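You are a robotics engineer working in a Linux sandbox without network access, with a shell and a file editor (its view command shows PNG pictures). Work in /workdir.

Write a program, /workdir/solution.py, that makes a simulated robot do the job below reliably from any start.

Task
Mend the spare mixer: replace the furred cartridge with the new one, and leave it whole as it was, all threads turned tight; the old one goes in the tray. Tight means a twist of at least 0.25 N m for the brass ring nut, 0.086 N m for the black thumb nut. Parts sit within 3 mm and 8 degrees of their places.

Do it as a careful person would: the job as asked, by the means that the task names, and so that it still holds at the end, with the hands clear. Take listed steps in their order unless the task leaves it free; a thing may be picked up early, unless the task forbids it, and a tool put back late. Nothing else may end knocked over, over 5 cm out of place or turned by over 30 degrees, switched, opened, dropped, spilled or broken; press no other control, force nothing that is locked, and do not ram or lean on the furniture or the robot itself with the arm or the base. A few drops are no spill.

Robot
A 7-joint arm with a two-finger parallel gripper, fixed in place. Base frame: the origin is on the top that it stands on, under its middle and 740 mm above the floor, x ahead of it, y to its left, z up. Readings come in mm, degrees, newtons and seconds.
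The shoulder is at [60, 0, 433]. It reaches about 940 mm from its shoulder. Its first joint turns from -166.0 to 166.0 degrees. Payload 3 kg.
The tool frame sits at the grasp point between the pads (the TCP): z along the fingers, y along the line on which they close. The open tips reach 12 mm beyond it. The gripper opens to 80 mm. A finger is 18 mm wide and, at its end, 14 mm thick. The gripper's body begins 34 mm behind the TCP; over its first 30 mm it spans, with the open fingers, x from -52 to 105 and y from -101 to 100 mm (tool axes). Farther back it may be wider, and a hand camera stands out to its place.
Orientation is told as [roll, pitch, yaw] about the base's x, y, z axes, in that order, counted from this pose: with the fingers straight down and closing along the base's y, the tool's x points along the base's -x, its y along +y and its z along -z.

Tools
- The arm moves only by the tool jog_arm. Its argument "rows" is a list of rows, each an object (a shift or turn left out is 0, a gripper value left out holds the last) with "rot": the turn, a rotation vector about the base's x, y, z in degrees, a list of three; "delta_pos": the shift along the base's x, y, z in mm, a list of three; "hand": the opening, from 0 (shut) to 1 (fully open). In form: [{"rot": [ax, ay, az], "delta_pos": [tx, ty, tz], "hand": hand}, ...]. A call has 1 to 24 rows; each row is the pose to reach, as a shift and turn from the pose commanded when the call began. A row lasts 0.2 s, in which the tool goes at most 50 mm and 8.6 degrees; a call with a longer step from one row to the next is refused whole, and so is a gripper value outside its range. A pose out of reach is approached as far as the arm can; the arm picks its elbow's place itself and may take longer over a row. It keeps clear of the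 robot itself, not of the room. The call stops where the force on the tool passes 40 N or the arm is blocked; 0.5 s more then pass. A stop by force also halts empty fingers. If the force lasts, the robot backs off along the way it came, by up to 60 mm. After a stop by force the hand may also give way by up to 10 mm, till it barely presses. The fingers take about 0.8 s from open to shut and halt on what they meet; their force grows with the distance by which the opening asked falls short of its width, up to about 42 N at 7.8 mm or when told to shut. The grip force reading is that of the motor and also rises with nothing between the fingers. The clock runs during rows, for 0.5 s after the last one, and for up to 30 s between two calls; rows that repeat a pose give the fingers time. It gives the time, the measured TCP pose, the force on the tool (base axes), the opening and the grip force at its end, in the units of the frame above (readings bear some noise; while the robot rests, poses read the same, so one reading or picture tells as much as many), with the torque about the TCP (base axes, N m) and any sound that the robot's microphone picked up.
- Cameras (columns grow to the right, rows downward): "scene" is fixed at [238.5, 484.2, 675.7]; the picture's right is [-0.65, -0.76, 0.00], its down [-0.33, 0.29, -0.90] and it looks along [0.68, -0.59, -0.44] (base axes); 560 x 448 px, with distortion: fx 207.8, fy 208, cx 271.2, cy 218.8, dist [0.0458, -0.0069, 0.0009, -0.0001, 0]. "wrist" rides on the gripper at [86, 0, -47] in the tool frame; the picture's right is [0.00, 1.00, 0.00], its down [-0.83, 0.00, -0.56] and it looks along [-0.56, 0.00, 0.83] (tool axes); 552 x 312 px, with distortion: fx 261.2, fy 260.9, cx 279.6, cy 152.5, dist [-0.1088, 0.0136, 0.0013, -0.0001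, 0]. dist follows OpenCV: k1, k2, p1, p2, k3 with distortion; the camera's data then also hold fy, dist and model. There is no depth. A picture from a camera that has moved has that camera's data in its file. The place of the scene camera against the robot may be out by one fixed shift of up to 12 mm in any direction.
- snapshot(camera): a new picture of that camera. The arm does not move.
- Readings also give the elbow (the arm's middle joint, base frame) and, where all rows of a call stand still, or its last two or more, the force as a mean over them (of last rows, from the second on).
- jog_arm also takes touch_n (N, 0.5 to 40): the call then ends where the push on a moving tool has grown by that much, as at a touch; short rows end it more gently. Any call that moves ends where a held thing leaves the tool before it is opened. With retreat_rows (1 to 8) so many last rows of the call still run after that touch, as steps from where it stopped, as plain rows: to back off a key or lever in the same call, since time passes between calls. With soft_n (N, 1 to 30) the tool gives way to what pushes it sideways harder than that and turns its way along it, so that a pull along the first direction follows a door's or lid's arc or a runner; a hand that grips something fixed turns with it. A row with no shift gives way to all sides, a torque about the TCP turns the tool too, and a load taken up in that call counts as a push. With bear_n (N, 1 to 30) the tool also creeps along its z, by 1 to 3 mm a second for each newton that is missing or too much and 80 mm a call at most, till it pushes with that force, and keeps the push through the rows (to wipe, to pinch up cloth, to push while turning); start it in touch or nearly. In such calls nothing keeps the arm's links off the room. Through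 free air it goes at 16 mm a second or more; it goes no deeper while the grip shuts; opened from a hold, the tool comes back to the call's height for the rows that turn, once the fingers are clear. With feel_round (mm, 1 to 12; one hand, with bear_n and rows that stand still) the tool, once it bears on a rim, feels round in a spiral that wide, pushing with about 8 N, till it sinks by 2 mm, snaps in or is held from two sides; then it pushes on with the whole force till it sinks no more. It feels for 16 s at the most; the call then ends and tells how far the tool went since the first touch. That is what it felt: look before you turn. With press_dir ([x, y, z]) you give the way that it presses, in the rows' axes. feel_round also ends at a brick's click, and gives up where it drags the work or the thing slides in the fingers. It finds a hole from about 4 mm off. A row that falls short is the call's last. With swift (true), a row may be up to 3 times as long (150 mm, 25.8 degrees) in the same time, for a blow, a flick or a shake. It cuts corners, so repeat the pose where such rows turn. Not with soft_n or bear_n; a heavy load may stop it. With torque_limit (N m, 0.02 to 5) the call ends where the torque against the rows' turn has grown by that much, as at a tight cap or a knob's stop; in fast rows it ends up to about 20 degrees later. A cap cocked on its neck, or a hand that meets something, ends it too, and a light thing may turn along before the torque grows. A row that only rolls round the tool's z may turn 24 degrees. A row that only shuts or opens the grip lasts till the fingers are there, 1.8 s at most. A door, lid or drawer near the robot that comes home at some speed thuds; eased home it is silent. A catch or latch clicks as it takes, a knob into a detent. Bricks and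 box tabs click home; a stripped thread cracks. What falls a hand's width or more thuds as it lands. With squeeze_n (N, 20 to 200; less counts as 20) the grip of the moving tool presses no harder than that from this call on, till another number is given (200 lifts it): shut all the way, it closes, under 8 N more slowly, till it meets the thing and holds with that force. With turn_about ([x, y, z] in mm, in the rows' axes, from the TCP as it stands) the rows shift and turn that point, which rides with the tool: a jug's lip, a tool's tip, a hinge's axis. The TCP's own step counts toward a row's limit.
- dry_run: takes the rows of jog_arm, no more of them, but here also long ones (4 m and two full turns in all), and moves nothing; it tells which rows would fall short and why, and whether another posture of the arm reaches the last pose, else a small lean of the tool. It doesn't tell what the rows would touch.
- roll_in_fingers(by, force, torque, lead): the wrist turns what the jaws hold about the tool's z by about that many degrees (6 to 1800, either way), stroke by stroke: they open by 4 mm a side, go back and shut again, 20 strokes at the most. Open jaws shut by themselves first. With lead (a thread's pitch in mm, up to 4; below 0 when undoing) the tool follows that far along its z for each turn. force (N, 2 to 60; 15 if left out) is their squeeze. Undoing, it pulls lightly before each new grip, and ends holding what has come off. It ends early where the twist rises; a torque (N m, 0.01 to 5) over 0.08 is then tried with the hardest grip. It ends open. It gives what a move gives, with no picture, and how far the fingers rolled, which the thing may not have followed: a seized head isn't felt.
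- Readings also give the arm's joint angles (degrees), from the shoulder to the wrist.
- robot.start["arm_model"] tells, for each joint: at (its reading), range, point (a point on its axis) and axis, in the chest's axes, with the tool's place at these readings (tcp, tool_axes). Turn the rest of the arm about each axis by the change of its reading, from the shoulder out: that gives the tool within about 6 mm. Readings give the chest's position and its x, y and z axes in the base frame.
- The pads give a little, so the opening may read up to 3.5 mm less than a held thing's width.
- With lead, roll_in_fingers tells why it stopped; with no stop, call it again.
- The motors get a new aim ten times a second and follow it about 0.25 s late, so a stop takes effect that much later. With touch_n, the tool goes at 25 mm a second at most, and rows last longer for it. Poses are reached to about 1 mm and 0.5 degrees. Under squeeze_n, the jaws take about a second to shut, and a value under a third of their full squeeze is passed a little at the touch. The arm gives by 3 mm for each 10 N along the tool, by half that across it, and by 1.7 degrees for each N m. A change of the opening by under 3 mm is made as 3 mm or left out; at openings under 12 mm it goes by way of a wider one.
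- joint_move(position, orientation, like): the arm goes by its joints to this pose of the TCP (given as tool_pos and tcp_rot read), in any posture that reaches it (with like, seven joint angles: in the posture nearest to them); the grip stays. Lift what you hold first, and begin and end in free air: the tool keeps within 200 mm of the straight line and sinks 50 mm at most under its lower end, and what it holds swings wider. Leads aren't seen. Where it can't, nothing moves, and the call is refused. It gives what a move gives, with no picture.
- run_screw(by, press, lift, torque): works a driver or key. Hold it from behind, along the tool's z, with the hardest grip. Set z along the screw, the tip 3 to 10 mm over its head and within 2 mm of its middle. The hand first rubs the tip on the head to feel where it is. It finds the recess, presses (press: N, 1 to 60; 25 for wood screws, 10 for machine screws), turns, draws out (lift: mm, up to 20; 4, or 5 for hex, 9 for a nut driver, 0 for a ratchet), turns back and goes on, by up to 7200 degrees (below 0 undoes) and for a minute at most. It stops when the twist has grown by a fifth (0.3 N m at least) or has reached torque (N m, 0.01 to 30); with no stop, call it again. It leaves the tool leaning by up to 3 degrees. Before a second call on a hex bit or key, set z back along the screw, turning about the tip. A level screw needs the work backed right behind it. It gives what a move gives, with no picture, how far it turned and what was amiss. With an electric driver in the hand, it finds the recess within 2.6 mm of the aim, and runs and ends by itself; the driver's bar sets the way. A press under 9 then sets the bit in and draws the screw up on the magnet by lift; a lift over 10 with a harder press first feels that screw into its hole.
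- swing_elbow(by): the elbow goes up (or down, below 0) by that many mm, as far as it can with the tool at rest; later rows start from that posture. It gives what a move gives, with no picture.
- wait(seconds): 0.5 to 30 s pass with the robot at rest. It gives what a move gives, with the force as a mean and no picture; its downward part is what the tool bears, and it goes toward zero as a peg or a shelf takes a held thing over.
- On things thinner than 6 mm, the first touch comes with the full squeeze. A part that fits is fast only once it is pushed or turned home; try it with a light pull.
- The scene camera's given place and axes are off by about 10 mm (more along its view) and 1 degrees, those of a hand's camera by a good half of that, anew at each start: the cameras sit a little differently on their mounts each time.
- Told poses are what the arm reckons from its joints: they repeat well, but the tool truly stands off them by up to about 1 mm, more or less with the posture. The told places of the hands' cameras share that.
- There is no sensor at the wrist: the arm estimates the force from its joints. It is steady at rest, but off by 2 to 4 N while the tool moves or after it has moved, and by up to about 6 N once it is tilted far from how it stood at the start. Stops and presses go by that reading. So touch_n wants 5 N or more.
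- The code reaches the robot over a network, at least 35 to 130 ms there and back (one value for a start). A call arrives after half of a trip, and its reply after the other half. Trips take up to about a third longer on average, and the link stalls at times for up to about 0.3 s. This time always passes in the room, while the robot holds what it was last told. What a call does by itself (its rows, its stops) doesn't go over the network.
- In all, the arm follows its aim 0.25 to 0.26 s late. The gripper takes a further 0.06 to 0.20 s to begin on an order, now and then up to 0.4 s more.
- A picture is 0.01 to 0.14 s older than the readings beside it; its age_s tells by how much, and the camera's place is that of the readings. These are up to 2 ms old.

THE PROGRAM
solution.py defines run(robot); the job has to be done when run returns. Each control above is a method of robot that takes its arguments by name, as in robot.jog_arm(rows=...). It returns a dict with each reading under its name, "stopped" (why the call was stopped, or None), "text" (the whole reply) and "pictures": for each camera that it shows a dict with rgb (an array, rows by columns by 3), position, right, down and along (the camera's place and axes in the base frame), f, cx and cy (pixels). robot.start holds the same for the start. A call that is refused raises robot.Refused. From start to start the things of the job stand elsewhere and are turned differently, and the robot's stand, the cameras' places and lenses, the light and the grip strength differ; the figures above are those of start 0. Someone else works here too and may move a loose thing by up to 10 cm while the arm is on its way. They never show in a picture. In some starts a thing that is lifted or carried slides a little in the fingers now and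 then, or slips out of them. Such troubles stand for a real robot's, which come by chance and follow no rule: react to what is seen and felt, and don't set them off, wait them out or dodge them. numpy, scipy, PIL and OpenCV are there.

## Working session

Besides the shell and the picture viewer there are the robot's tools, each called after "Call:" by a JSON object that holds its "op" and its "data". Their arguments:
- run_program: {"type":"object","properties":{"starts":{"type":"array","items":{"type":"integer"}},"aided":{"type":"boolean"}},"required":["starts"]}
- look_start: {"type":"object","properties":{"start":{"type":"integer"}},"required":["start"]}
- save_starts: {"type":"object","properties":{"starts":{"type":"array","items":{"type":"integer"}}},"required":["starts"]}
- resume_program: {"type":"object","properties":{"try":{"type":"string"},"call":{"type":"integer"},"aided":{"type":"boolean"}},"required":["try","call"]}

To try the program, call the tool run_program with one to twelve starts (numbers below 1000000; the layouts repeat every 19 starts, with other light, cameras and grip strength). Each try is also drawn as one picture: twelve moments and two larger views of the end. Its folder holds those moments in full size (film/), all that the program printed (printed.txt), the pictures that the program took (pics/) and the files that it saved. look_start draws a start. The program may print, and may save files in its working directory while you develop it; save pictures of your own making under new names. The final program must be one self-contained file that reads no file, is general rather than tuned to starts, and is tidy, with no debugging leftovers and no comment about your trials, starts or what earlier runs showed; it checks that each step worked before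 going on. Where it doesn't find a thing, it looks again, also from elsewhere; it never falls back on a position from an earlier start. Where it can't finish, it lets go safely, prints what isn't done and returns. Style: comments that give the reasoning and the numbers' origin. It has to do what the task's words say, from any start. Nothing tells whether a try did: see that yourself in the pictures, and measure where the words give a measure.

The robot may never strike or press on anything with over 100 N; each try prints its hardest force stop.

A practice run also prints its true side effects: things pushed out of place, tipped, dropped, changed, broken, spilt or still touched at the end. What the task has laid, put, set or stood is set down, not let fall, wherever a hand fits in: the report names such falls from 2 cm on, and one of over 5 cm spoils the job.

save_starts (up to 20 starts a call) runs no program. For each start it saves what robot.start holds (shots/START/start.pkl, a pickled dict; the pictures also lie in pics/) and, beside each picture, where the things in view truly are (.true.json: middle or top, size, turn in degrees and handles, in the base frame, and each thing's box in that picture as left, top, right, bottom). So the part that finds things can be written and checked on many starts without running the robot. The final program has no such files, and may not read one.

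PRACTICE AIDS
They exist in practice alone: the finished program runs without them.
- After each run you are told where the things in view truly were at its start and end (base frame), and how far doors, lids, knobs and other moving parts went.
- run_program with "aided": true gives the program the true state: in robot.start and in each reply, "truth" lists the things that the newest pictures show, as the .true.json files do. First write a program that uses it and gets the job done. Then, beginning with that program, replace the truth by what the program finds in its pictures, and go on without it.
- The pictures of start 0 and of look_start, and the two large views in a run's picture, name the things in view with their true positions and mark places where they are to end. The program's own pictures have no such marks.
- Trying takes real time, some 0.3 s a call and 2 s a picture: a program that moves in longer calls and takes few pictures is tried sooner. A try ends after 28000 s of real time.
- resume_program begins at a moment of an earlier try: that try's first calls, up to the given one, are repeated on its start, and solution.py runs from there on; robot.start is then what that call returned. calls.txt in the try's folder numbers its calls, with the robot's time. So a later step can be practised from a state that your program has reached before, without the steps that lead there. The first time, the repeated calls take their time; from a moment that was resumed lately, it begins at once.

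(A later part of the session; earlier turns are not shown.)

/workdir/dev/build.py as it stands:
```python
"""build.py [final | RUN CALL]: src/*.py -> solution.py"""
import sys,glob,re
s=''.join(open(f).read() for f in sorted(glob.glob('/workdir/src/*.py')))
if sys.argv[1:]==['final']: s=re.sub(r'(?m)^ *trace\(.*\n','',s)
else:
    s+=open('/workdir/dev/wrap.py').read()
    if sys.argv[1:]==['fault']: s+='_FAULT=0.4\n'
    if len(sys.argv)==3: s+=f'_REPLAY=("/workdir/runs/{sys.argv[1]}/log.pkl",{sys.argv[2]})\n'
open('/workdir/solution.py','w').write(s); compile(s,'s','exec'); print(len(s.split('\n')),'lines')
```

View /workdir/v/pm1.png

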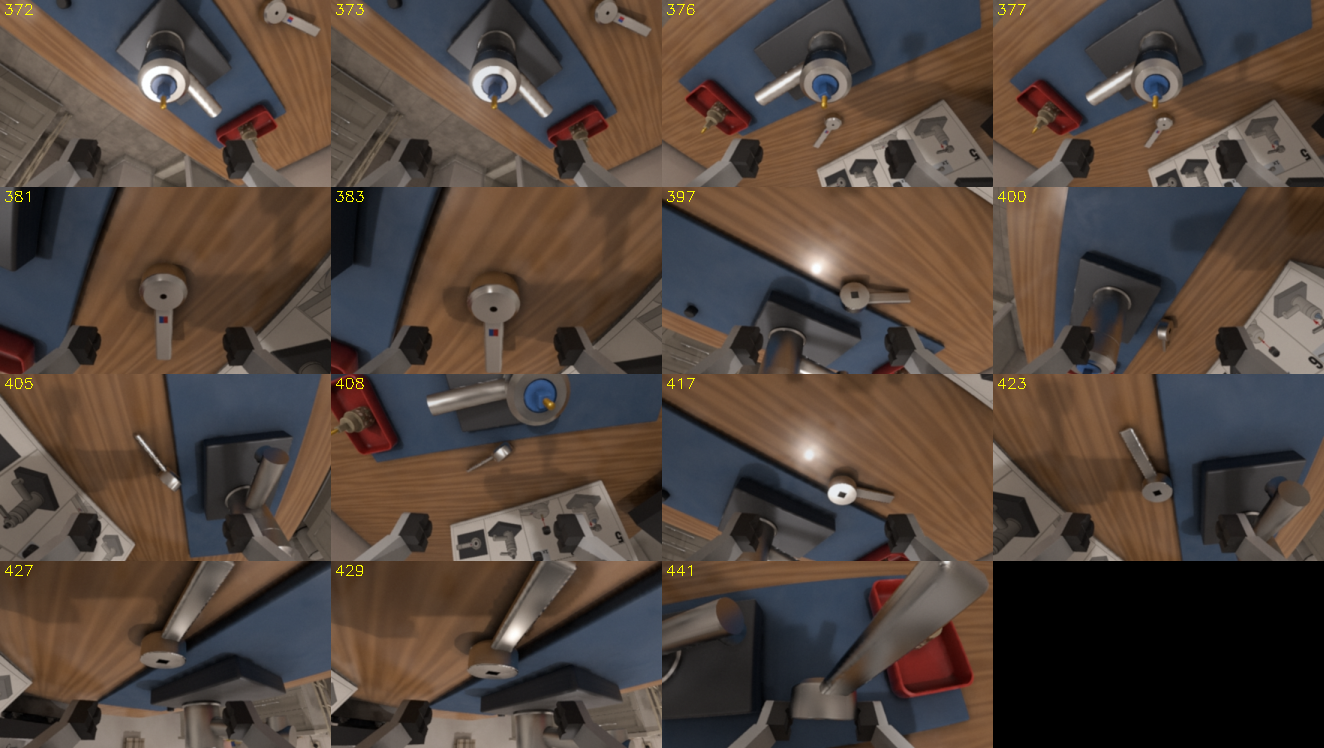

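View /workdir/v/pm.png

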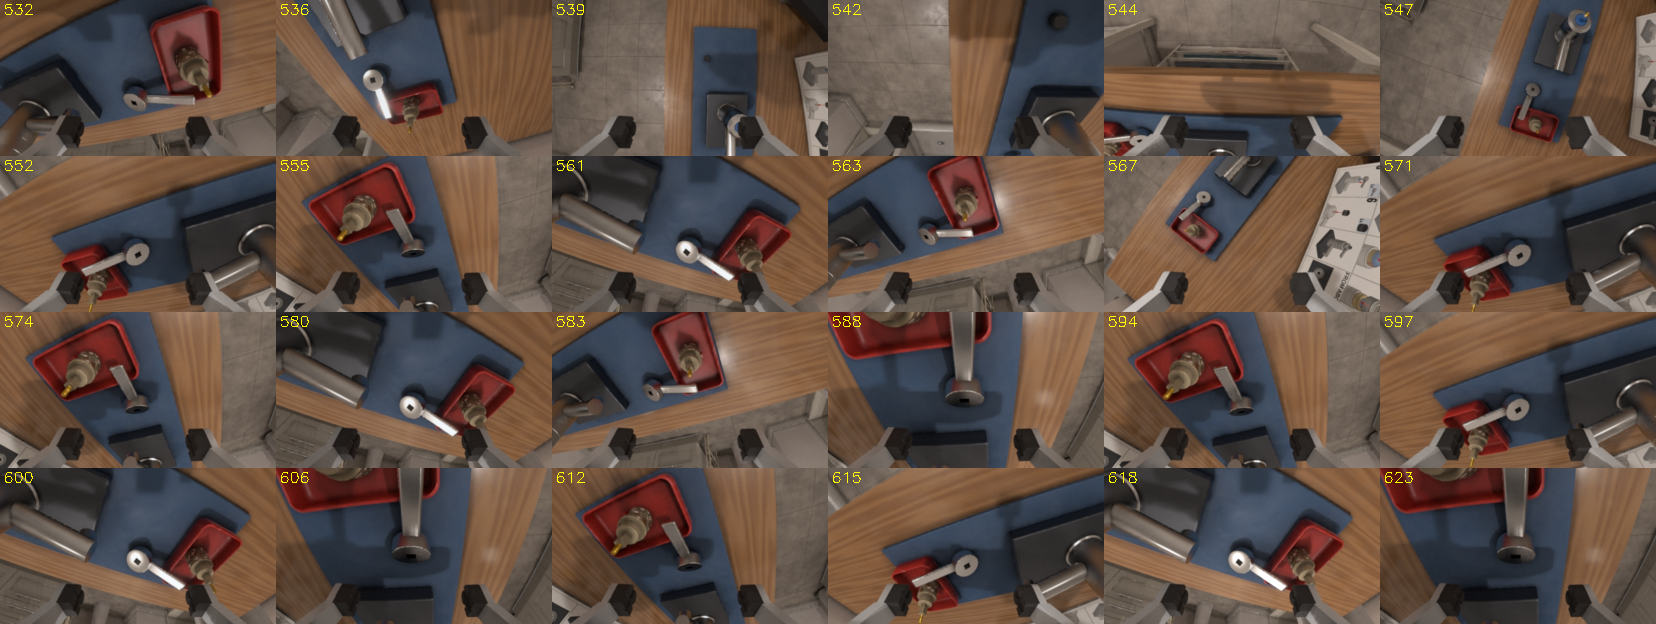

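```bash
cd /workdir && cat src/h_job.py; sed -n 258,300p src/g_hand.py
```

```text
# ------------------------------------------------------------------- the job

STROKE = 240.0          # of the wrist's 328 degrees
THREAD = 1100.0         # both nuts go three turns and a little from catching to tight
PITCH = {THUMB_NUT: 0.7, RING_NUT: 1.5}
TIGHT = {THUMB_NUT: 0.086, RING_NUT: 0.25}
PUSH = 31.0             # push fits take up to 25 N, and the force reading is up to 4 N off


class Fitter(Handler):
    """The work on the mixer."""

    def __init__(self, robot):
        super().__init__(robot)
        self.felt = []

    # ---- the mixer's axis

    def feel_axis(self):
        """A grip on something fast pulls the hand onto its middle, along the line on which the fingers close."""
        tool = self.arm.pose
        self.felt.append((tool.R[:2, 1], tool.R[:2, 1] @ tool.p[:2]))
        trace("felt", self.arm.at[5], tool.R[:2, 1] @ (tool.p - self.bench.mixer.p)[:2], self.on_axis(0) - self.bench.mixer.p, "q3", self.arm.reply["joint angles"][2], self.arm.opening)

    def on_axis(self, z):
        """A point of the mixer's axis: the last grips decide, and the pictures where they leave it open."""
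        lines = self.felt[-10:] + [(0.3 * way, 0.3 * way @ self.bench.mixer.p[:2]) for way in np.eye(2)]
        return at_height(np.linalg.lstsq(*map(np.array, zip(*lines)), rcond=None)[0], z)

    def go_over_mixer(self, aim, opening=None):
        """Travel to an aim over the mixer, and check that the mixer is still there."""
        self.travel(aim, opening)
        pose = self.confirm(MIXER)
        if apart(pose.p, self.on_axis(0)) > 3 or abs(wrap(pose.yaw - self.bench.mixer.yaw)) > 2:
            self.missed = MIXER
            raise Setback("the mixer has shifted")

    def see_on_mixer(self, part, attitudes):
        """The likeness and pose of a part on the mixer, in its seat or caught higher up, from two sides."""
        bench, views = self.bench, []
        for yaw in sorted((easiest(bench.mixer.yaw + angle, bench.mixer.p) for angle in (-45, 60)),
                          key=lambda yaw: abs(yaw - self.arm.aim[5])):
            self.go_over_mixer(aim_at(self.on_axis(CLEAR + 10), yaw), WIDE)
            views.append(self.arm.look())
        others = bench.things(part)
        guesses = [Pose(self.on_axis(z), bench.mixer.R @ attitude)
                   for z in np.arange(part.seat, entry(part) + 3, 6) for attitude in attitudes]
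        pose, score = max((fit_pose(views, part.solids, guess, (12, 8, 5, 3, 2), (3, 3, 3), (3, 3, 5), others)
                           for guess in guesses), key=second)
        if pose.tilt > 6:
            pose, score = best_near(views, part, pose, others)
        trace("seated", part.name, score, [painted(view, part, pose) for view in views], pose.p - bench.seat(part).p, pose.tilt, wrap(pose.yaw - bench.mixer.yaw))
        return score * max(painted(view, part, pose) for view in views), pose

    # ---- taking apart

    def grip_aim(self, part, yaw):
        """The aim for a part on the mixer. For a grip below LOWEST, the hand swings the palm off the stud."""
        z = self.bench.where[part].p[2] + part.grip
        if z < LOWEST and part not in PITCH:
            return aim_at(self.on_axis(z), yaw, 40 * towards(yaw + 90))
        return aim_at(self.on_axis(max(z, LOWEST)), yaw)

    def grip_in_place(self, part, yaw):
        """Shut the fingers on a part that is on the mixer."""
        arm, aim = self.arm, self.grip_aim(part, yaw)
        self.go_over_mixer(raised(aim, max(30, CLEAR - aim[2])), part.width + PLAY)
        arm.go(raised(aim, 25))
        self.close_on(part, aim, part.width)
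        self.feel_axis()
        self.held.p = arm.pose.into(self.on_axis(self.bench.where[part].p[2]))

    def twist(self, part, angle):
        """One stroke with a nut, following its thread. Tells whether it ran to its end."""
        arm = self.arm
        rows = int(abs(angle) / 20) + 1
        way = aim_at(Z * max(PITCH[part] * angle / 360, LOWEST - 0.5 - arm.aim[2]), angle)
        if done := arm.follow([arm.aim + way * row / rows for row in range(1, rows + 1)]):
            self.feel_axis()
        return done

    def regrip(self, part, yaw):
        arm = self.arm
        arm.open(part.width + 12)
        arm.go(self.grip_aim(part, arm.aim[5]))
        arm.go(self.grip_aim(part, yaw))
        arm.shut(part, part.width)
        self.feel_axis()

    def comes_off(self):
        """A light pull: 3 mm are 10 N if the nut is on its thread, and the hand then stays behind."""
        arm = self.arm
        aim, before = arm.aim, arm.at[2]
        arm.go(raised(aim, before + 3 - aim[2]), step=1.6)
        loose = arm.at[2] - before > 1.8
        trace("pull", before - aim[2], arm.at[2] - before, arm.force[2])
        arm.go(aim)
        return loose

    def unscrew(self, part):
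        start = easy_yaw(self.bench.mixer.p) - STROKE / 2
        self.grip_in_place(part, start)
        for stroke in range(1, 11):
            self.twist(part, STROKE)
            if stroke * STROKE > THREAD / 2 and self.comes_off():
                return
            self.regrip(part, start)
            foot = self.on_axis(part.seat + PITCH[part] * min(stroke * STROKE, THREAD) / 360)
            self.held = self.arm.pose.inverse() @ upright(foot, start)
        raise Setback(f"the {part.name} doesn't come off its thread")

    def take_off(self, part):
        """Take a part off the mixer and lift it clear."""
        arm, pose = self.arm, self.bench.where[part]
        if part in PITCH:
            self.unscrew(part)
        else:
            self.grip_in_place(part, easiest(pose.yaw + part.ways[0], pose.p))
        aim = np.r_[self.on_axis(arm.aim[2]), arm.aim[3:]]
        if not (arm.go(raised(aim, 20), step=2.5) and arm.go(raised(aim, entry(part) + 25 - pose.p[2]), step=8)):
            raise Setback(f"the {part.name} is stuck")

    def in_line(self, part):
        """Whether a part sits on the mixer so that it can be drawn off along the axis."""
        pose = self.bench.where[part]
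        return self.bench.on_mixer(part) and pose.tilt < 20 and apart(pose.out(Z * part.grip), self.on_axis(0)) < 6

    def take(self, part):
        """Get a part into the fingers, wherever it is."""
        if self.in_line(part):
            self.take_off(part)
        else:
            self.pick(part)

    def remove(self, part):
        """See to it that a part is off the mixer and out of its way."""
        bench = self.bench
        if BODY[0].distance(bench.mixer.into(bench.where[part].out(part.points) * (1, 1, 0))) < 40:
            self.take(part)
            self.put_down(self.free_spots())
            self.confirm(part)

    def discard(self, part):
        """Stand a part in the tray, from the mixer or from wherever it has got to."""
        if not self.in_line(part):
            self.stand_ready(part)
        tray = self.locate(TRAY)
        spots = [(np.hypot(x, y) / 5, at_height(tray.out([x, y, 0]), tray.p[2] + TRAY_FLOOR))
                 for x in range(-12, 13, 6) for y in range(-36, 37, 12)]
        self.take(part)
        self.put_down(spots, margin=3, tips=(0, 6, 12, 18), into=TRAY)
        self.confirm(part)

    # ---- building up

    def stand_ready(self, part):
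        """Get a part upright in a place where the hand can take it as the mixer needs it."""
        for _ in range(2 * TRIES):      # turning it over takes two grips
            if self.ready(part, self.get_at(part)[0]):
                return
            self.pick(part)
            self.put_down(self.free_spots())
            self.locate(part)
        raise Trouble(f"the {part.name} won't stand upright")

    def lower_on(self, part, yaw, foot):
        """Lower the held part along the mixer's axis till its foot is at this height, or the palm at the stud.

        The fits have about 1 mm of play. Where it lands on a rim instead, it is lifted and
        tried a little turned and aside, first across the fingers, where it is known least.
        """
        arm = self.arm

        def aim(height, x=0, y=0, angle=0):
            aim = aim_at(self.on_axis(height), yaw + angle)
            aim[:3] += pose_of(aim).R @ ([x, y, 0] - self.held.p)
            return raised(aim, max(0, LOWEST - aim[2]))

        self.go_over_mixer(aim(entry(part) + 25))
        straight = self.check_hold()
        for aside in ((0, 0, 0), (0.7, 0, 0), (-0.7, 0, 0), (0, 0.7, 3), (0, -0.7, -3), (1.4, 0, -2), (-1.4, 0, 2),
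                      (0, 0, 6), (0, 0, -6), (2.2, 0, 0), (-2.2, 0, 0)):
            if not straight:
                raise Setback(f"the {part.name} sits askew in the fingers")
            arm.feel(aim(entry(part) + 5, *aside), step=4)
            arm.settle(arm.aim)
            arm.feel(aim(foot - 2, *aside), step=2)
            if arm.at[2] > aim(foot + 2)[2]:
                straight = self.check_hold()
            trace("lower", part.name, aside, (arm.pose @ self.held).p[2], arm.reply["contact_force"], arm.at - aim(foot, *aside))
            if arm.at[2] < aim(foot + 2)[2] + 0.5:
                self.bench.note(part, self.bench.seat(part))
                return
            arm.go(aim(entry(part) + 8, *aside), step=8)
            straight = self.check_hold()
        raise Setback(f"the {part.name} doesn't go on")

    def press(self):
        """Push down, ever harder up to PUSH, till the hand sinks no more; then ease off."""
        arm, zero = self.arm, self.arm.force[2]
        for _ in range(15):
            # The robot stops at 40 N in all, and the arm gives 3 mm for each 10 N.
            before, lack = arm.at[2], min(PUSH + zero - arm.force[2], 37 - np.linalg.norm(arm.force))
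            if not arm.go(raised(arm.aim, -min(7, 0.3 * lack)), step=2) or (lack < 3 and before - arm.at[2] < 0.3):
                break
            trace("press", arm.at[2], arm.aim[2], arm.reply["contact_force"], arm.reply.get("heard"))
        arm.go(raised(arm.aim, arm.at[2] - arm.aim[2]))

    def push_in_cartridge(self, yaw):
        """Its seal bites 14 mm over the seat. Where the lug then stops on the rim, a small turn finds the notch."""
        arm = self.arm
        self.lower_on(NEW, yaw, NEW.seat + 16)
        for angle in (0, 4, -4, 8, -8):
            arm.go(np.r_[arm.aim[:5], yaw + angle])
            self.press()
            self.check_hold()
            if (arm.pose @ self.held).p[2] < NEW.seat + 4:
                break
        arm.go(np.r_[arm.aim[:5], yaw])

    def click_on_collar(self, yaw):
        """The stud keeps a gripping hand from following it down, so the fingertips press on its top."""
        arm = self.arm
        arm.heard = ""
        self.lower_on(COLLAR, yaw, COLLAR.seat)
        self.let_go()
        top = aim_at(self.on_axis(COLLAR.seat + COLLAR.points[:, 2].max() + 12), yaw)
        arm.go(raised(top, 20), opening=30)
        arm.feel(top, step=2)
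        self.press()
        if "snap" not in arm.heard:
            raise Setback("the collar doesn't click on")

    def slip_on_lever(self, yaw):
        """It goes on as the stem's square is turned, and then over the spout within their play."""
        self.lower_on(LEVER, yaw + wrap(self.bench.where[NEW].yaw - self.bench.mixer.yaw) / 2, LEVER.seat)
        self.arm.go(np.r_[self.arm.aim[:5], yaw])

    def screw_on(self, part):
        """Start a nut on its thread, run it down till the fingers slide on it, and try its twist."""
        arm = self.arm
        start = easy_yaw(self.bench.mixer.p) + STROKE / 2
        self.lower_on(part, start, part.seat + PITCH[part] * THREAD / 360)
        for _ in range(3):
            self.twist(part, -STROKE)
            if not self.comes_off():
                break
            self.regrip(part, start)
        else:
            raise Setback(f"the {part.name} doesn't catch its thread")
        for _ in np.arange(0, THREAD, STROKE):      # it may have caught only at the end of that stroke
            self.regrip(part, start)
            if not self.twist(part, -STROKE):
                break
        self.regrip(part, start - 100)
        arm.holding = None
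        for force in (20, 30, 40):
            arm.note(self.robot.roll_in_fingers(by=360, force=force, torque=1.5 * TIGHT[part], lead=PITCH[part]))
            arm.aim = arm.at
            if "rose to the torque" in arm.reply["text"]:
                return
        raise Setback(f"the {part.name} doesn't get tight")

    def refit(self, part):
        """Put a part on the mixer and check that it sits right. One that sits wrong there comes off first."""
        bench = self.bench
        if bench.on_mixer(part):
            self.remove(part)
            self.locate(part)
        self.stand_ready(part)
        self.pick(part)
        if part in PITCH:
            self.screw_on(part)
        else:
            fit = {NEW: self.push_in_cartridge, COLLAR: self.click_on_collar, LEVER: self.slip_on_lever}[part]
            fit(self.yaw_to_fit(self.held))
        self.let_go()
        like, pose = self.see_on_mixer(part, [np.eye(3)])
        # The job allows 3 mm and 8 degrees; the picture tells them to about 1 mm and 1.5 degrees.
        if like < SURE or abs(pose.p[2] - part.seat) > 2 or max(pose.tilt, abs(wrap(pose.yaw - bench.mixer.yaw))) > 6.5:
            raise Setback(f"the {part.name} doesn't sit right")
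        bench.note(part, pose)

    # ---- setbacks

    def free_hand(self, part):
        """Put down a part that is still being carried, let go of any other, and lift the hand clear."""
        arm, bench = self.arm, self.bench
        if self.held:
            bench.note(part, arm.pose @ self.held)
        if arm.holding and not bench.on_mixer(part):
            self.check_hold()
            self.put_down(self.free_spots())
        elif arm.aim[2] < CLEAR or self.held:
            self.let_go()
        arm.go(raised(arm.aim, max(0, CLEAR - arm.aim[2])))

    def recover(self, part):
        """After a setback, see where things have got to."""
        bench = self.bench
        self.free_hand(part)
        if self.missed is MIXER:
            self.felt = []
            self.locate(MIXER)
        self.missed = None
        like, pose = 0, None
        if apart(bench.where[part].p, bench.mixer.p) < 90:
            steepest = 25 if part is THUMB_NUT else 80      # the others can hang on the stud or lie in the neck
            tilts = [tilt * towards(way) for tilt in range(10, steepest, 13) for way in range(0, 360, 20)]
            like, pose = self.see_on_mixer(part, turn([np.zeros(3), *tilts]))
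        # Some fit is always found on the mixer's many edges, so a fair one counts only if the part is nowhere else.
        if like < 0.72:
            try:
                pose = self.locate(part)
            except Trouble:
                if like < SURE:
                    raise
        bench.note(part, pose)

    def persist(self, step, part):
        """Do a step, and begin it anew after each setback."""
        for attempt in range(TRIES):
            try:
                if attempt:
                    self.recover(part)
                return step(part)
            except Setback as setback:
                trace("SETBACK", setback)
                print(f"Setback: {setback}.")
        raise Trouble(f"{TRIES} tries with the {part.name} have failed")


def run(robot):
    fitter = Fitter(robot)
    steps = [(fitter.locate, NEW, "found")]
    steps += [(fitter.remove, part, "taken off") for part in (THUMB_NUT, LEVER, COLLAR, RING_NUT)]
    steps += [(fitter.discard, OLD, "put in the tray")]
    steps += [(fitter.refit, part, "fitted") for part in (NEW, RING_NUT, COLLAR, LEVER, THUMB_NUT)]
    failures = Trouble, Setback, robot.Refused, ValueError      # the last in case a fit has nothing to go on
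    try:
        fitter.survey()
        if fitter.bench.where[NEW].tilt > 45:       # standing it up takes room, so it comes first
            steps.insert(1, (fitter.stand_ready, NEW, "stood up"))
        while steps:
            fitter.persist(*steps[0][:2])
            steps.pop(0)
        fitter.arm.go(raised(fitter.arm.aim, 100))
        print("The mixer is mended.")
    except failures as trouble:
        trace("TROUBLE", trouble)
        print(f"Stopped, since {trouble}. Not done:", ", ".join(f"{part.name} {state}" for _, part, state in steps))
        with contextlib.suppress(*failures):
            fitter.free_hand(steps[0][1])
            while self.wrist_room(stop) < GAP:
                stop[2] += 10
        way[:, 2] = np.minimum(np.maximum.accumulate(way[:, 2]), np.maximum.accumulate(way[::-1, 2])[::-1])
        return list(way)

    def room_here(self, aim):
        """The least gap round the hand and its load as they are, if they were at this aim."""
        arm, load = self.arm, self.load()
        return min(aim[2] - self.hang(aim, load) - BOARD_TOP,
                   self.bench.room(aim, self.bench.obstacles(arm.holding), arm.opening, load))

    def travel(self, aim, opening=None):
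        arm = self.arm
        for _ in range(2):
            way = [arm.aim] + self.route(aim, max(arm.opening, opening or 0))
            if arm.follow([stop for a, b in zip(way, way[1:]) for stop in stops(a, b, 36)], opening):
                arm.straighten(self.room_here)
                if abs(arm.aim[2] - aim[2]) < 0.1 or arm.go(aim):
                    return
            blocked = arm.reply["stopped"]
            arm.unwind()
            if blocked:
                break
        arm.barred.append(aim)
        raise Setback("the hand was stopped on its way")

    # ---- taking up and putting down

    def yaw_to_fit(self, held):
        """The hand's yaw over the mixer that turns a part held like this the mixer's way."""
        mixer = self.bench.mixer
        return easiest(mixer.yaw - (Pose(R=DOWN) @ held).yaw, mixer.p)

    def overwound(self, held):
        """Whether that yaw is too near the wrist's stops."""
        return abs(self.yaw_to_fit(held) - easy_yaw(self.bench.mixer.p)) > 150

    def ready(self, part, aim):
        """Whether a part that is taken at this aim can go onto the mixer without a new grip."""
        pose = self.bench.where[part]
        return (pose.tilt < 3 and not aim[3:5].any() and not self.overwound(pose_of(aim).inverse() @ pose)
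                and np.linalg.norm(aim[:3] - pose.out(Z * part.grip)) < 2)
```

```bash
cd /workdir && cat src/b_models.py; sed -n 300,325p src/g_hand.py; cat src/f_bench.py
```

```text
# ---------------------------------------------------------------- the things
# Sizes are measured from pictures. The mixer's frame has its origin on the table under
# the axis of the body and x along the spout; a part's frame has it in the part's foot.

def lifted(solids, z):
    """The same solids, z higher."""
    solids = [copy.copy(solid) for solid in solids]
    for solid in solids:
        solid.pose = Pose(Z * z) @ solid.pose
    return solids


BOARD_TOP = 10.0
BOARD = Block((-260, -100, 0), (320, 100, BOARD_TOP), blunt=8)
BODY = [Block((-53.4, -59.1, BOARD_TOP), (104.9, 59.1, 34.6), blunt=3),
        Round((34.6, 29.2), (36, 27.2), (113.3, 27.3)),
        Round((20, 11.2), (117.4, 11.2), pose=Pose(Z * 67.2, turn(Y * 78.5)))]
NECK = Round((113.3, 20.8), (124.8, 20.8), bore=18.4)
NOZZLE = Round((64, 10), (80, 10), pose=Pose(104 * X))
TRAY_FLOOR = 4.0
LEAFLET = Block((-210, 0, -40), (210, 297, 0), pose=Pose(Z * 7, turn(X * 60)))      # an A3 sheet on an easel


def hull_points(solids):
    """Points along the solids' edges and down their round sides."""
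    points = [solid.edges(1e3 * towards(yaw), 6)[0] for solid in solids for yaw in (0, 45, 90, 135)]
    return np.unique(np.vstack(points).round(1), axis=0)


class Part:
    """A loose thing. The first solid of its shape is its bulk.

    colour names its paint (see View.paint) and seat the height of its foot in the mixer.
    The fingers take it with the TCP grip above its foot and then read width. ways are
    the hand's yaws against the part in which they can. shape is what to look for, if
    not all of its solids.
    """

    def __init__(self, name, colour, solids, seat=0.0, grip=0.0, width=0.0, ways=range(0, 360, 15), shape=None):
        self.name, self.colour, self.solids = name, colour, solids
        self.seat, self.grip, self.width, self.ways = seat, grip, width, ways
        self.shape = shape or solids
        self.points, self.bulk = hull_points(solids), self.shape[0].edges(1e3 * X, 1)[0]
        self.middle = 27 * Z if LUG in solids else ((self.bulk.min(0) + self.bulk.max(0)) / 2).round(1)
        self.radius = np.ptp(self.bulk[:, :2], axis=0).min() / 2
        self.span = np.linalg.norm(self.points - self.middle, axis=1).max()

    def resting(self, attitude, spot):
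        """Its pose in this attitude with its middle over spot and its lowest point at spot's height."""
        return Pose(at_height(spot - attitude @ self.middle, spot[2] - np.min(self.points @ attitude[2])),
                    attitude)


CARTRIDGE = [Round((0, 17.3), (35.7, 17.3)), Round((35.7, 12.7), (47.8, 12.7)), Round((67.4, 2.4), (80, 2.4))]
STEM = Block((-4.6, -4, 47.8), (4.6, 4, 67.4))
LUG = Block((16.8, -2.7, 21), (20.6, 2.7, 31.5))

STUD_TIP = 175.0
LOWEST = STUD_TIP - 34 + 0.2        # of the TCP over the stud, since the palm is 34 mm behind it

THUMB_NUT = Part("thumb nut", "black", [Round((0, 9.1), (12.7, 9.1), (14.1, 7.6), hollow=3)],
                 seat=167.2, grip=13.6, width=17)
LEVER = Part("lever", "chrome",
             [Round((0, 19.9), (17.3, 19.9), (21.6, 16.2), bore=2.7, hollow=4.8),
              Block((18, -8.1, -4), (87.5, 8.1, 0), pose=Pose(Z * 13.3, turn(Y * -10.2)))],
             seat=146, grip=14, width=39.4, ways=(0, 20, 40, 140, 160, 180, 200, 220, 320, 340))
COLLAR = Part("collar", "chrome", [Round((0, 27.3), (22.7, 27.3), (28.7, 21.7), bore=13.5, hollow=25)],
              seat=113.3, grip=22, width=52.1)
RING_NUT = Part("ring nut", "brass", [Round((0, 23.9), (16, 23.9), bore=13.1, hollow=21)],
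                seat=116.6, grip=21, width=45.7)
OLD, NEW = (Part(name, colour, CARTRIDGE + [STEM, LUG], seat=95, grip=62, width=8.5,
                 ways=(90, -90, 0, 180), shape=CARTRIDGE + [Round((47.8, 5), (67.4, 5))])
            for name, colour in (("furred cartridge", "fur"), ("new cartridge", "deep blue")))
TRAY = Part("tray", "red",
            [Block(*np.sort([side * np.array([x, y, 0]), (38 * side, 64.4 * side, 27.6)], axis=0))
             for x, y in ((35.5, -64.4), (-38, 62)) for side in (-1, 1)],
            shape=[Block((-38, -64.4, 4.3), (38, 64.4, 27.6), blunt=12), Block((-25, -50, 0), (25, 50, 5))])
MIXER = Part("mixer", "slate", BODY + [NECK, NOZZLE], shape=BODY)
GREY = COLLAR, LEVER, THUMB_NUT
WHOLE = BODY + [solid for part in GREY for solid in lifted(part.solids, part.seat)]


def entry(part):
    """The height at which a part's foot meets the mixer: the neck for a cartridge, else the stud."""
    return NECK.z[-1] if LUG in part.solids else STUD_TIP


def grips(part, pose):
    """The ways to hold a part as it lies: (point, the hand's yaws, width). All but the first are makeshifts."""
    yaws = heading(pose.R[:, 2]) + np.array([0, 180]) if 20 < pose.tilt < 160 else pose.yaw + np.array(part.ways)
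    if pose.tilt < 45 or LUG in part.solids:
        yield pose.out(Z * part.grip), yaws, part.width
    else:       # upside down it is taken high, where the hand can swing farthest to turn it over
        yield pose.out(-5 * Z if pose.tilt > 160 and part in (COLLAR, RING_NUT) else part.middle), yaws, part.width
    if LUG in part.solids:          # by its body
        yield pose.out(part.middle), yaws if pose.tilt > 20 else range(0, 360, 15), 2 * part.radius
    elif 60 < pose.tilt < 120:      # by its ends, above its hollow
        yield pose.out(part.middle) + Z * (part.radius - 5), yaws + 90, 2 * part.middle[2]
    elif part is LEVER:             # by its handle
        yield pose.out([55, 0, 17]), pose.yaw + np.array([0, 180]), 16


def finger_solids(opening):
    half = opening / 2
    boxes = [((-10, -0.5, -10), (10, 15, 13)), ((-12, 8, -22), (12, 24, -10)), ((-12, 14, -40), (12, 32, -22))]
    return [Block(*np.sort([(x, side * (half + y), z) for x, y, z in box], axis=0))
            for box in boxes for side in (-1, 1)]

    def grasp_options(self, part, point, yaws, width):
        """(cost, aim) for the ways to get one grip. The hand may swing about the line on which it closes."""
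        bench, pose = self.bench, self.bench.where[part]
        obstacles, own = bench.obstacles(part), pose.out(part.points)
        # However it swings, the tips go no deeper than with a straight hand, and not to the ground.
        floor = max(own[:, 2].min() + 1.5, (point[2] - 12) * (pose.tilt < 45))
        fingers = [Block(*np.sort([(-9, side * (width / 2 + 3), -30), (9, side * (width / 2 + 20), 12)], axis=0))
                   for side in (-1, 1)]
        for yaw, swing in itertools.product(yaws, range(-45, 64, 3)):
            aim = aim_at(point, easiest(yaw, point), swing * towards(yaw + 90))
            aim = raised(aim, max(0, floor - pose_of(aim).out([(-9, 0, 12), (9, 0, 12)])[:, 2].min()))
            ledge = max(0, 1 - bench.under_fingers(aim, width + PLAY))      # like the board's edge
            aim = raised(aim, ledge)
            if ledge > 11 or bench.under_hand(aim) < 2.5:
                continue
            tool, gap = pose_of(aim), bench.gap(aim, obstacles, width + PLAY)
            if gap > 2 and all(block.distance(tool.into(own)) > 0 for block in (*fingers, PALM)):
                tilt, _ = self.righting(part, tool.inverse() @ pose)
                wound = abs(aim[5] - easy_yaw(point) + 20)
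                yield (2 * tilt + 0.3 * abs(swing) + 0.02 * wound - 25 * self.ready(part, aim)
                       + 5 * ledge - 2 * min(gap, 12), aim)

    def gets_to(self, aim, opening, obstacles):
        """Whether the hand can come down to an aim, wide open till it is near."""
        way = ((aim, opening), (backed(aim, 25), opening), (backed(aim, 55), WIDE), (raised(backed(aim, 55), 40), WIDE))


# ----------------------------------------------------------------- the bench

# Measured in pictures of the hand: its flat body, the box and the camera at its sides, the flange, the wrist.
PALM = Block((-22, -103, -105), (22, 103, -34))
HAND = [PALM, Block((-53, -25, -95), (-22, 25, -44)), Block((22, -28, -100), (110, 28, -36)),
        Block((-46, -103, -145), (46, 103, -100)), Block((-60, -60, -290), (60, 60, -145))]
HAND_CORNERS = np.vstack([block.corners for block in HAND])
# The robot's own foot plate, which juts out over the table, and its first link.
STAND = [Block((-190, -110, 0), (160, 232, 100)), Round((100, 95), (500, 95), pose=Pose(SHOULDER * X))]


class Bench:
    """What stands where, and how much room that leaves the hand."""

    CELL, HALF = 10, 600        # of the map of the table

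    def __init__(self, mixer, views):
        self.board = mixer      # the mixer's frame as it was found; the mixer itself stands loose
        self.where = {MIXER: mixer}
        self.where.update({part: self.seat(part) for part in (OLD, RING_NUT, COLLAR, LEVER, THUMB_NUT)})
        self.cells = mixer.out(level_grid((0, 0), self.HALF, self.CELL, 0))
        table = self.map_table(views)
        self.fixed, self.fixed_points = [(STAND, Pose())], hull_points(STAND)
        leaflet = self.find_leaflet(views)
        if leaflet:
            sheet = (leaflet @ LEAFLET.pose).out(np.mgrid[-210:211:14, 0:309:14, -40:1:40].reshape(3, -1).T)
            self.fixed, self.fixed_points = self.fixed + [([LEAFLET], leaflet)], np.vstack([self.fixed_points, sheet])
            table &= ~Block((-210, 0, -1), (210, 300, 1), pose=leaflet).holds(self.cells)
        self.to_edge = self.CELL * ndimage.distance_transform_edt(table)

    def map_table(self, views):
        """The cells that show wood or board. The closing bridges glare and what stands on them."""
        top = np.any([view.shows(self.cells, view.paint("wood") + view.paint("blue")) for view in views], axis=0)
        pieces = ndimage.label(ndimage.binary_opening(top, iterations=2))[0]
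        top = pieces == np.argmax(np.bincount(pieces.ravel())[1:]) + 1
        return ndimage.binary_fill_holes(ndimage.binary_closing(top, np.ones((3, 15))))

    def find_leaflet(self, views):
        """The leaflet's pose, or None: where its slanted sheet covers most paper and least table in the pictures."""
        sheet = LEAFLET.pose.out(np.mgrid[-200:201:20, 10:297:40, 0:1].T[0])
        space = self.cells + sheet[:, :1, None] * Z
        rays = np.array([view.camera.p - space for view in views])
        paints = [view.paint("paper") - 2 * (view.paint("wood") + view.paint("blue")) - 0.1 for view in views]
        votes = [view.sees(space, self.fixed) * view.sample(view.project(space), cv2.blur(paint, (9, 9)))[..., 0]
                 for view, paint in zip(views, paints)] / np.maximum(np.linalg.norm(rays, axis=-1), 200) ** 3
        guesses = []
        for yaw in range(0, 360, 3):
            facing = np.maximum(0, rays @ (turn(Z * (self.board.yaw + yaw)) @ LEAFLET.pose.R[:, 2]))
            steps = np.round(upright((0, 0, 0), yaw).out(sheet) / self.CELL).astype(int)
            match = sum(np.roll(level, (-y, -x), (0, 1))
                        for level, row in zip(np.sum(votes * facing, 0), steps) for x, y, _ in row)
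            guesses.append((match.max(), upright(self.cells.reshape(-1, 3)[match.argmax()], self.board.yaw + yaw)))
        # Its print has edges too, on which a single fit may stick.
        starts = [max(guesses, key=first)[1] @ Pose((x, y, 0)) for x in range(-50, 51, 25) for y in (-15, 0, 15)]
        pose, score = max((fit_pose(views, [LEAFLET], start, (12, 8, 5, 3), (10, 10, 0.001), FLAT[1], self.things())
                           for start in starts), key=second)
        trace("leaflet", score, pose.p, pose.yaw)
        return pose if score > 0.4 else None

    @property
    def mixer(self):
        return self.where[MIXER]

    def seat(self, part):
        return self.mixer @ Pose(Z * part.seat)

    def note(self, part, pose):
        """Keep a thing's pose. The parts on the mixer go along with it."""
        if part is MIXER:
            shift = pose @ self.mixer.inverse()
            self.where.update({rider: shift @ self.where[rider] for rider in filter(self.on_mixer, self.where)})
        self.where[part] = pose

    def on_mixer(self, part):
        """Whether a part is in its seat or somewhere along the stud above it."""
        pose = self.where[part]
        return apart(pose.p, self.mixer.p) < 15 and OLD.seat - 5 < pose.p[2] < entry(part) + 2

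    def cell_of(self, points):
        cells = np.round((np.clip(self.board.into(points), -self.HALF, self.HALF) + self.HALF) / self.CELL).astype(int)
        return cells[..., 1], cells[..., 0]

    def inland(self, points):
        """How far these points are from the edge of the free table top."""
        return self.to_edge[self.cell_of(points)]

    def levels(self, points, but=None):
        """The height of what lies under these points; nan beyond the table."""
        levels = np.where(self.inland(points) > 0, 0.0, np.nan)
        tops = [(BOARD, self.board, BOARD_TOP)]
        tops += [(part.shape[0], self.where[part], top) for part, top in ((MIXER, BODY[0].high[2]), (TRAY, TRAY_FLOOR))
                 if part in self.where and part is not but]
        for block, pose, top in tops:
            local = pose.into(points)
            levels[np.all(((local > block.low) & (local < block.high))[:, :2], 1)] = pose.p[2] + top
        return levels

    def level(self, point, but=None):
        return self.levels(np.array([point]), but)[0]

    def ground(self, view, but):
        """The height of the bare ground that each pixel should show; -1 on known things and beyond the table."""
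        pixels = np.indices(view.size).T.reshape(-1, 2)
        ground = np.full(len(pixels), -1.0)
        things = self.things(but) + [([BOARD], self.board)]
        for level in np.unique(np.nan_to_num(self.levels(self.cells.reshape(-1, 3), but))):
            points = view.on_level(pixels, level)
            there = self.levels(points, but) == level
            there[there] = view.sees(points[there], things)
            ground[there] = level
        return ground.reshape(view.size[::-1])

    def over_ground(self, points):
        return np.min(points[:, 2] - np.nan_to_num(self.levels(points)))

    def under_hand(self, aim):
        return self.over_ground(pose_of(aim).out(HAND_CORNERS))

    def under_fingers(self, aim, opening):
        tips = [(x, side * (opening / 2 + y), z)
                for x, y, z, side in itertools.product((-9, -3, 3, 9), (0, 9, 18), (4, 12), (-1, 1))]
        return self.over_ground(pose_of(aim).out(tips))

    def things(self, but=None):
        """The (solids, pose) that may hide a part or be taken for it. A coloured part may lie on a small grey one."""
        return self.fixed + [(part.solids, pose) for part, pose in self.where.items() if part is not but
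                             and (but in GREY or part not in GREY or self.on_mixer(part))]

    def obstacles(self, but=None):
        return np.vstack([self.fixed_points] + [pose.out(part.points) for part, pose in self.where.items()
                                                if part is not but])

    def hazards(self):
        """The obstacles, and the room over the mixer's neck, where a lost part may have stuck."""
        return np.vstack([self.obstacles(), *(self.mixer.out(circle(27) + z * Z) for z in range(125, 206, 10))])

    def way_out(self, part):
        """The heading that leads a part straight away from what is nearest to it."""
        rays = self.where[part].out(part.middle) - self.obstacles(part)
        return heading(np.exp(-np.linalg.norm(rays, axis=1) / 10) @ rays)

    def blocks(self, part, shift):
        """Whether a part would run into something as it slides by this shift, deeper than it may seem to be now."""
        points = self.where[part].out(part.middle + 0.85 * (part.points - part.middle))
        points = points + np.linspace(0 * shift, shift, 8)[:, None]
        things = [(other.solids, pose) for other, pose in self.where.items() if other is not part]
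        sunk = sum(solid.holds(pose.into(points)).sum(1)
                   for solids, pose in self.fixed + things + [([BOARD], self.board)] for solid in solids)
        return sunk.max() > 1.3 * sunk[0]

    def props_up(self, part, pose):
        """Whether a ledge or another thing is near enough for a part at this pose to lean on it."""
        points = pose.out(part.points)
        return np.ptp(self.levels(points, part)) != 0 or cdist(points, self.obstacles(part)).min() < 10

    def carrying_way(self, part, start, goal):
        """Corners of the way on which a fall does least harm: over bare table, and far from its edge."""
        tops, obstacles = np.zeros(self.to_edge.shape), self.obstacles(part)
        np.maximum.at(tops, self.cell_of(obstacles), obstacles[:, 2])
        tops = ndimage.gaussian_filter(ndimage.maximum_filter(tops, 2 * round(part.radius / self.CELL) + 3), 1)
        harm = 1 + tops / 6 + np.maximum(0, 180 - self.to_edge) / 25
        # Nearer to the shoulder than this, the arm folds up.
        harm += np.maximum(0, 370 - np.linalg.norm((self.cells - SHOULDER)[..., :2], axis=-1)) / 10
        corners = np.vstack([at_height(start, 0), at_height(goal, 0), self.cells[40:84:4, 32:96:4].reshape(-1, 3)])
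        legs = np.linspace(corners[:, None], corners, 40)
        costs = harm[self.cell_of(legs)].mean(0) * np.linalg.norm(legs[-1] - legs[0], axis=-1) + 20
        onward, way = dijkstra(costs, indices=1, return_predecessors=True)[1], [0]
        while way[-1] != 1:
            way.append(onward[way[-1]])
        return corners[way]

    @staticmethod
    def gap(aim, obstacles, opening, load=()):
        """The least gap between the obstacles and the hand with its fingers and the blocks of its load."""
        tool = pose_of(aim)
        near = tool.into(obstacles[np.sum((obstacles - tool.out(-100 * Z)) ** 2, 1) < 230 ** 2])
        return min(block.distance(near) for block in (*HAND, *finger_solids(opening), *load))

    def room(self, aim, *others):
        """That gap, or the one under the hand's body if it is less."""
        return min(self.under_hand(aim), self.gap(aim, *others))
```

```bash
cd /workdir && python dev/build.py; cat dev/k9.py; cat dev/fake.py
```

```text
2107 lines
"""planning chain: random rest pose -> grasp -> set_down_aim -> ... till ready"""
exec(open('/workdir/dev/fake.py').read())
from multiprocessing import Pool
import time
def chain(F,part):
    B=F.bench; log=''
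    for k in range(12):
        g=F.grasp(part)
        if not g: return log+'G'
        aim,w=g
        if F.ready(part,aim): return log+'.'
        F.held=pose_of(aim).inverse()@B.where[part]; F.arm.holding,F.arm.width=part,w; F.arm.aim=aim
        try: a=F.set_down_aim(F.free_spots(),8,(0,))
        except (Trouble,Setback): return log+f'R{np.round(F.righting(part,F.held))}{F.held.p.round()}'
        finally: nose=F.nose_down(a) if 'a' in dir() else 0; F.arm.holding=None
        pose=pose_of(a)@F.held; m=pose.out(part.middle); t=pose.tilt
        if nose or t<45 or abs(F.held.R[1,2])>.8: A=turn(Z*pose.yaw)
        else:
            h=np.cross(pose.R[:,2],Z); A=turn(h*((t+45)%90-45)/max(np.linalg.norm(h),1e-9))@pose.R
        log+=f'{t:.0f}>'
        B.note(part,part.resting(A,at_height(m,B.level(m))))
    return log+'L'
def one(run):
    R=Run(run); F=fitter(R); B=F.bench; rng=np.random.default_rng(int(run[9:])); out=[]
    t=truth_at(R,R.snaps[0],'new'); B.note(NEW,upright(at_height(np.array(t['centre']),B.level(np.array(t['centre']))),0))
    order=[THUMB_NUT,LEVER,COLLAR,RING_NUT]
    for p in order:
        aim=F.grip_aim(p,easiest(B.mixer.yaw,B.mixer.p)); F.held=pose_of(aim).inverse()@B.where[p]; F.arm.holding,F.arm.width=p,p.width
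        B.note(p,pose_of(F.set_down_aim(F.free_spots(),8,(0,)))@F.held); F.arm.holding=None
    B.note(OLD,B.where[TRAY]@Pose(4*Z))
    for part in (NEW,RING_NUT,COLLAR):
        keep=B.where[part]; res=[]
        def hit(pose): return any(s.holds(pl.into(pose.out(part.points)+.3*Z)).any() for S,pl in B.things(part)+[([BOARD],B.board)] for s in S)
        t0=time.time()
        while len(res)<4:
            p=R.mixer.out(rng.uniform([-160,-130,0],[200,160,0])); tilt=90 if part is NEW else 180 if part is LEVER else (90,180)[len(res)%2]
            pose=part.resting(turn(Z*rng.uniform(0,360))@turn(X*tilt),at_height(p,np.nan_to_num(B.level(p))))
            if hit(pose) or B.inland(p)<20: continue
            B.note(part,pose)
            c=chain(F,part)
            if c!='G': res.append(c)
        out.append(f'  {part.name} {time.time()-t0:.0f}s '+' '.join(res)); B.note(part,keep)
    return run+'\n'+'\n'.join(out)
if __name__=='__main__':
    for s in Pool(2).imap(one,sys.argv[1:]): print(s,flush=True)
exec(open('/workdir/dev/geo.py').read())
for f in sorted(glob.glob('/workdir/'+__import__('os').environ.get('SRC','src')+'/[g-h]_*.py')): exec(compile(open(f).read(),f,'exec'))
def trace(*a): pass
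def fitter(R):
    class Rob: start=R.L[0][2]
    F=Fitter(Rob); F.bench=R.bench(); F.camera=R.v(R.snaps[0]); F.arm.mount=R.mount; F.arm.grey=R.grey
    F.bench.note(TRAY,R.mixer@Pose((275,0,10))); return F
PARTS={p.name:p for p in (THUMB_NUT,LEVER,COLLAR,RING_NUT,OLD,NEW,TRAY)}
def truth_at(R,i,name,fwd=False):
    ks=[k for k in R.snaps if k>=i] if fwd else [k for k in R.snaps if k<=i][::-1]
    return next((t for k in ks for t in R.L[k][2].get('truth',[]) if name in t['name'] and 'centre' in t),None)
def state(F,R,i,but=None):
    """bench from the latest truth"""
    for n,p in PARTS.items():
        t=truth_at(R,i,n)
        if t and p is not but:
            c=(p.points.min(0)+p.points.max(0))/2*([1,1,1] if p is LEVER else [0,0,1])
            F.bench.where[p]=Pose(t['centre'],turn(Z*t['yaw'])@turn(X*t['tilt']))@Pose(-c)
```

Call:
{"op": "run_program", "data": {"starts": [223,221,205], "aided": true}}

```text
start 223: the program ran to its end; ended at 738 s after 430 calls; force stops 0; side effects: none; picture: runs/058_start223/film.png
truly, at the start (base frame, mm): new cartridge middle [681.0, 216.0, 50.0], turned 105.0 degrees; chrome tap lever middle [526.0, 186.0, 161.0], turned 45.0 degrees; chrome collar middle [502.0, 163.0, 127.0], turned 45.0 degrees; black thumb nut middle [502.0, 163.0, 174.0], turned 45.0 degrees; tray top [696.0, 357.0, 14.0], turned 45.0 degrees; tap leaflet middle [238.0, 439.0, 133.0], turned 59.0 degrees
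truly, at the end (base frame, mm): chrome tap lever middle [526.0, 188.0, 161.0], turned 46.0 degrees; chrome collar middle [502.0, 163.0, 127.0], turned 45.0 degrees; black thumb nut middle [502.0, 163.0, 174.0], turned 163.0 degrees; furred cartridge middle [696.0, 358.0, 54.0], turned 45.0 degrees; tray top [697.0, 357.0, 14.0], turned 45.0 degrees; spare mixer middle [524.0, 185.0, 67.0], turned 45.0 degrees; tap parts board middle [523.0, 184.0, 5.0], turned 45.0 degrees; tray middle [697.0, 357.0, 24.0], turned 45.0 degrees; tap leaflet middle [238.0, 439.0, 133.0], turned 59.0 degrees
Setback: the ring nut has slipped out of the fingers.
The mixer is mended.
430 738s END cpu 59.68

start 221: the program ran to its end; ended at 772 s after 441 calls; force stops 0; side effects: none; picture: runs/058_start221/film.png
truly, at the start (base frame, mm): new cartridge middle [439.0, 595.0, 16.0], turned 86.0 degrees; chrome tap lever middle [290.0, 453.0, 161.0], turned 90.0 degrees; chrome collar middle [290.0, 420.0, 127.0], turned 90.0 degrees; black thumb nut middle [290.0, 420.0, 174.0], turned 90.0 degrees; tray top [310.0, 694.0, 14.0], turned -23.0 degrees; spare mixer middle [290.0, 451.0, 67.0], turned 90.0 degrees; tap parts board middle [290.0, 450.0, 5.0], turned 90.0 degrees
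truly, at the end (base frame, mm): chrome tap lever middle [291.0, 454.0, 161.0], turned 90.0 degrees; chrome collar middle [290.0, 420.0, 127.0], turned 90.0 degrees; black thumb nut middle [290.0, 420.0, 174.0], turned -150.0 degrees; furred cartridge middle [309.0, 695.0, 54.0], turned 90.0 degrees; tray top [310.0, 694.0, 14.0], turned -23.0 degrees; spare mixer middle [290.0, 451.0, 67.0], turned 90.0 degrees; tap parts board middle [290.0, 450.0, 5.0], turned 90.0 degrees; tray middle [310.0, 694.0, 24.0], turned -23.0 degrees
The mixer is mended.
441 772s END cpu 60.81

start 205: the program ran to its end; ended at 741 s after 430 calls; force stops 0; side effects: none; picture: runs/058_start205/film.png
truly, at the start (base frame, mm): new cartridge middle [678.0, 136.0, 50.0], turned -9.0 degrees; chrome tap lever middle [526.0, 116.0, 161.0], turned 45.0 degrees; chrome collar middle [502.0, 92.0, 127.0], turned 45.0 degrees; black thumb nut middle [502.0, 92.0, 174.0], turned 45.0 degrees; tray top [696.0, 287.0, 14.0], turned 45.0 degrees; spare mixer middle [524.0, 114.0, 67.0], turned 45.0 degrees
truly, at the end (base frame, mm): chrome tap lever middle [526.0, 116.0, 161.0], turned 45.0 degrees; chrome collar middle [502.0, 92.0, 127.0], turned 45.0 degrees; black thumb nut middle [502.0, 92.0, 174.0], turned 164.0 degrees; furred cartridge middle [698.0, 287.0, 54.0], turned 45.0 degrees; tray top [697.0, 287.0, 14.0], turned 45.0 degrees; spare mixer middle [524.0, 114.0, 67.0], turned 45.0 degrees; tap parts board middle [523.0, 113.0, 5.0], turned 45.0 degrees; tray middle [697.0, 287.0, 24.0], turned 45.0 degrees; tap leaflet middle [288.0, 371.0, 133.0], turned 21.0 degrees
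Setback: the ring nut isn't where it was.
The mixer is mended.
430 741s END cpu 51.43
```

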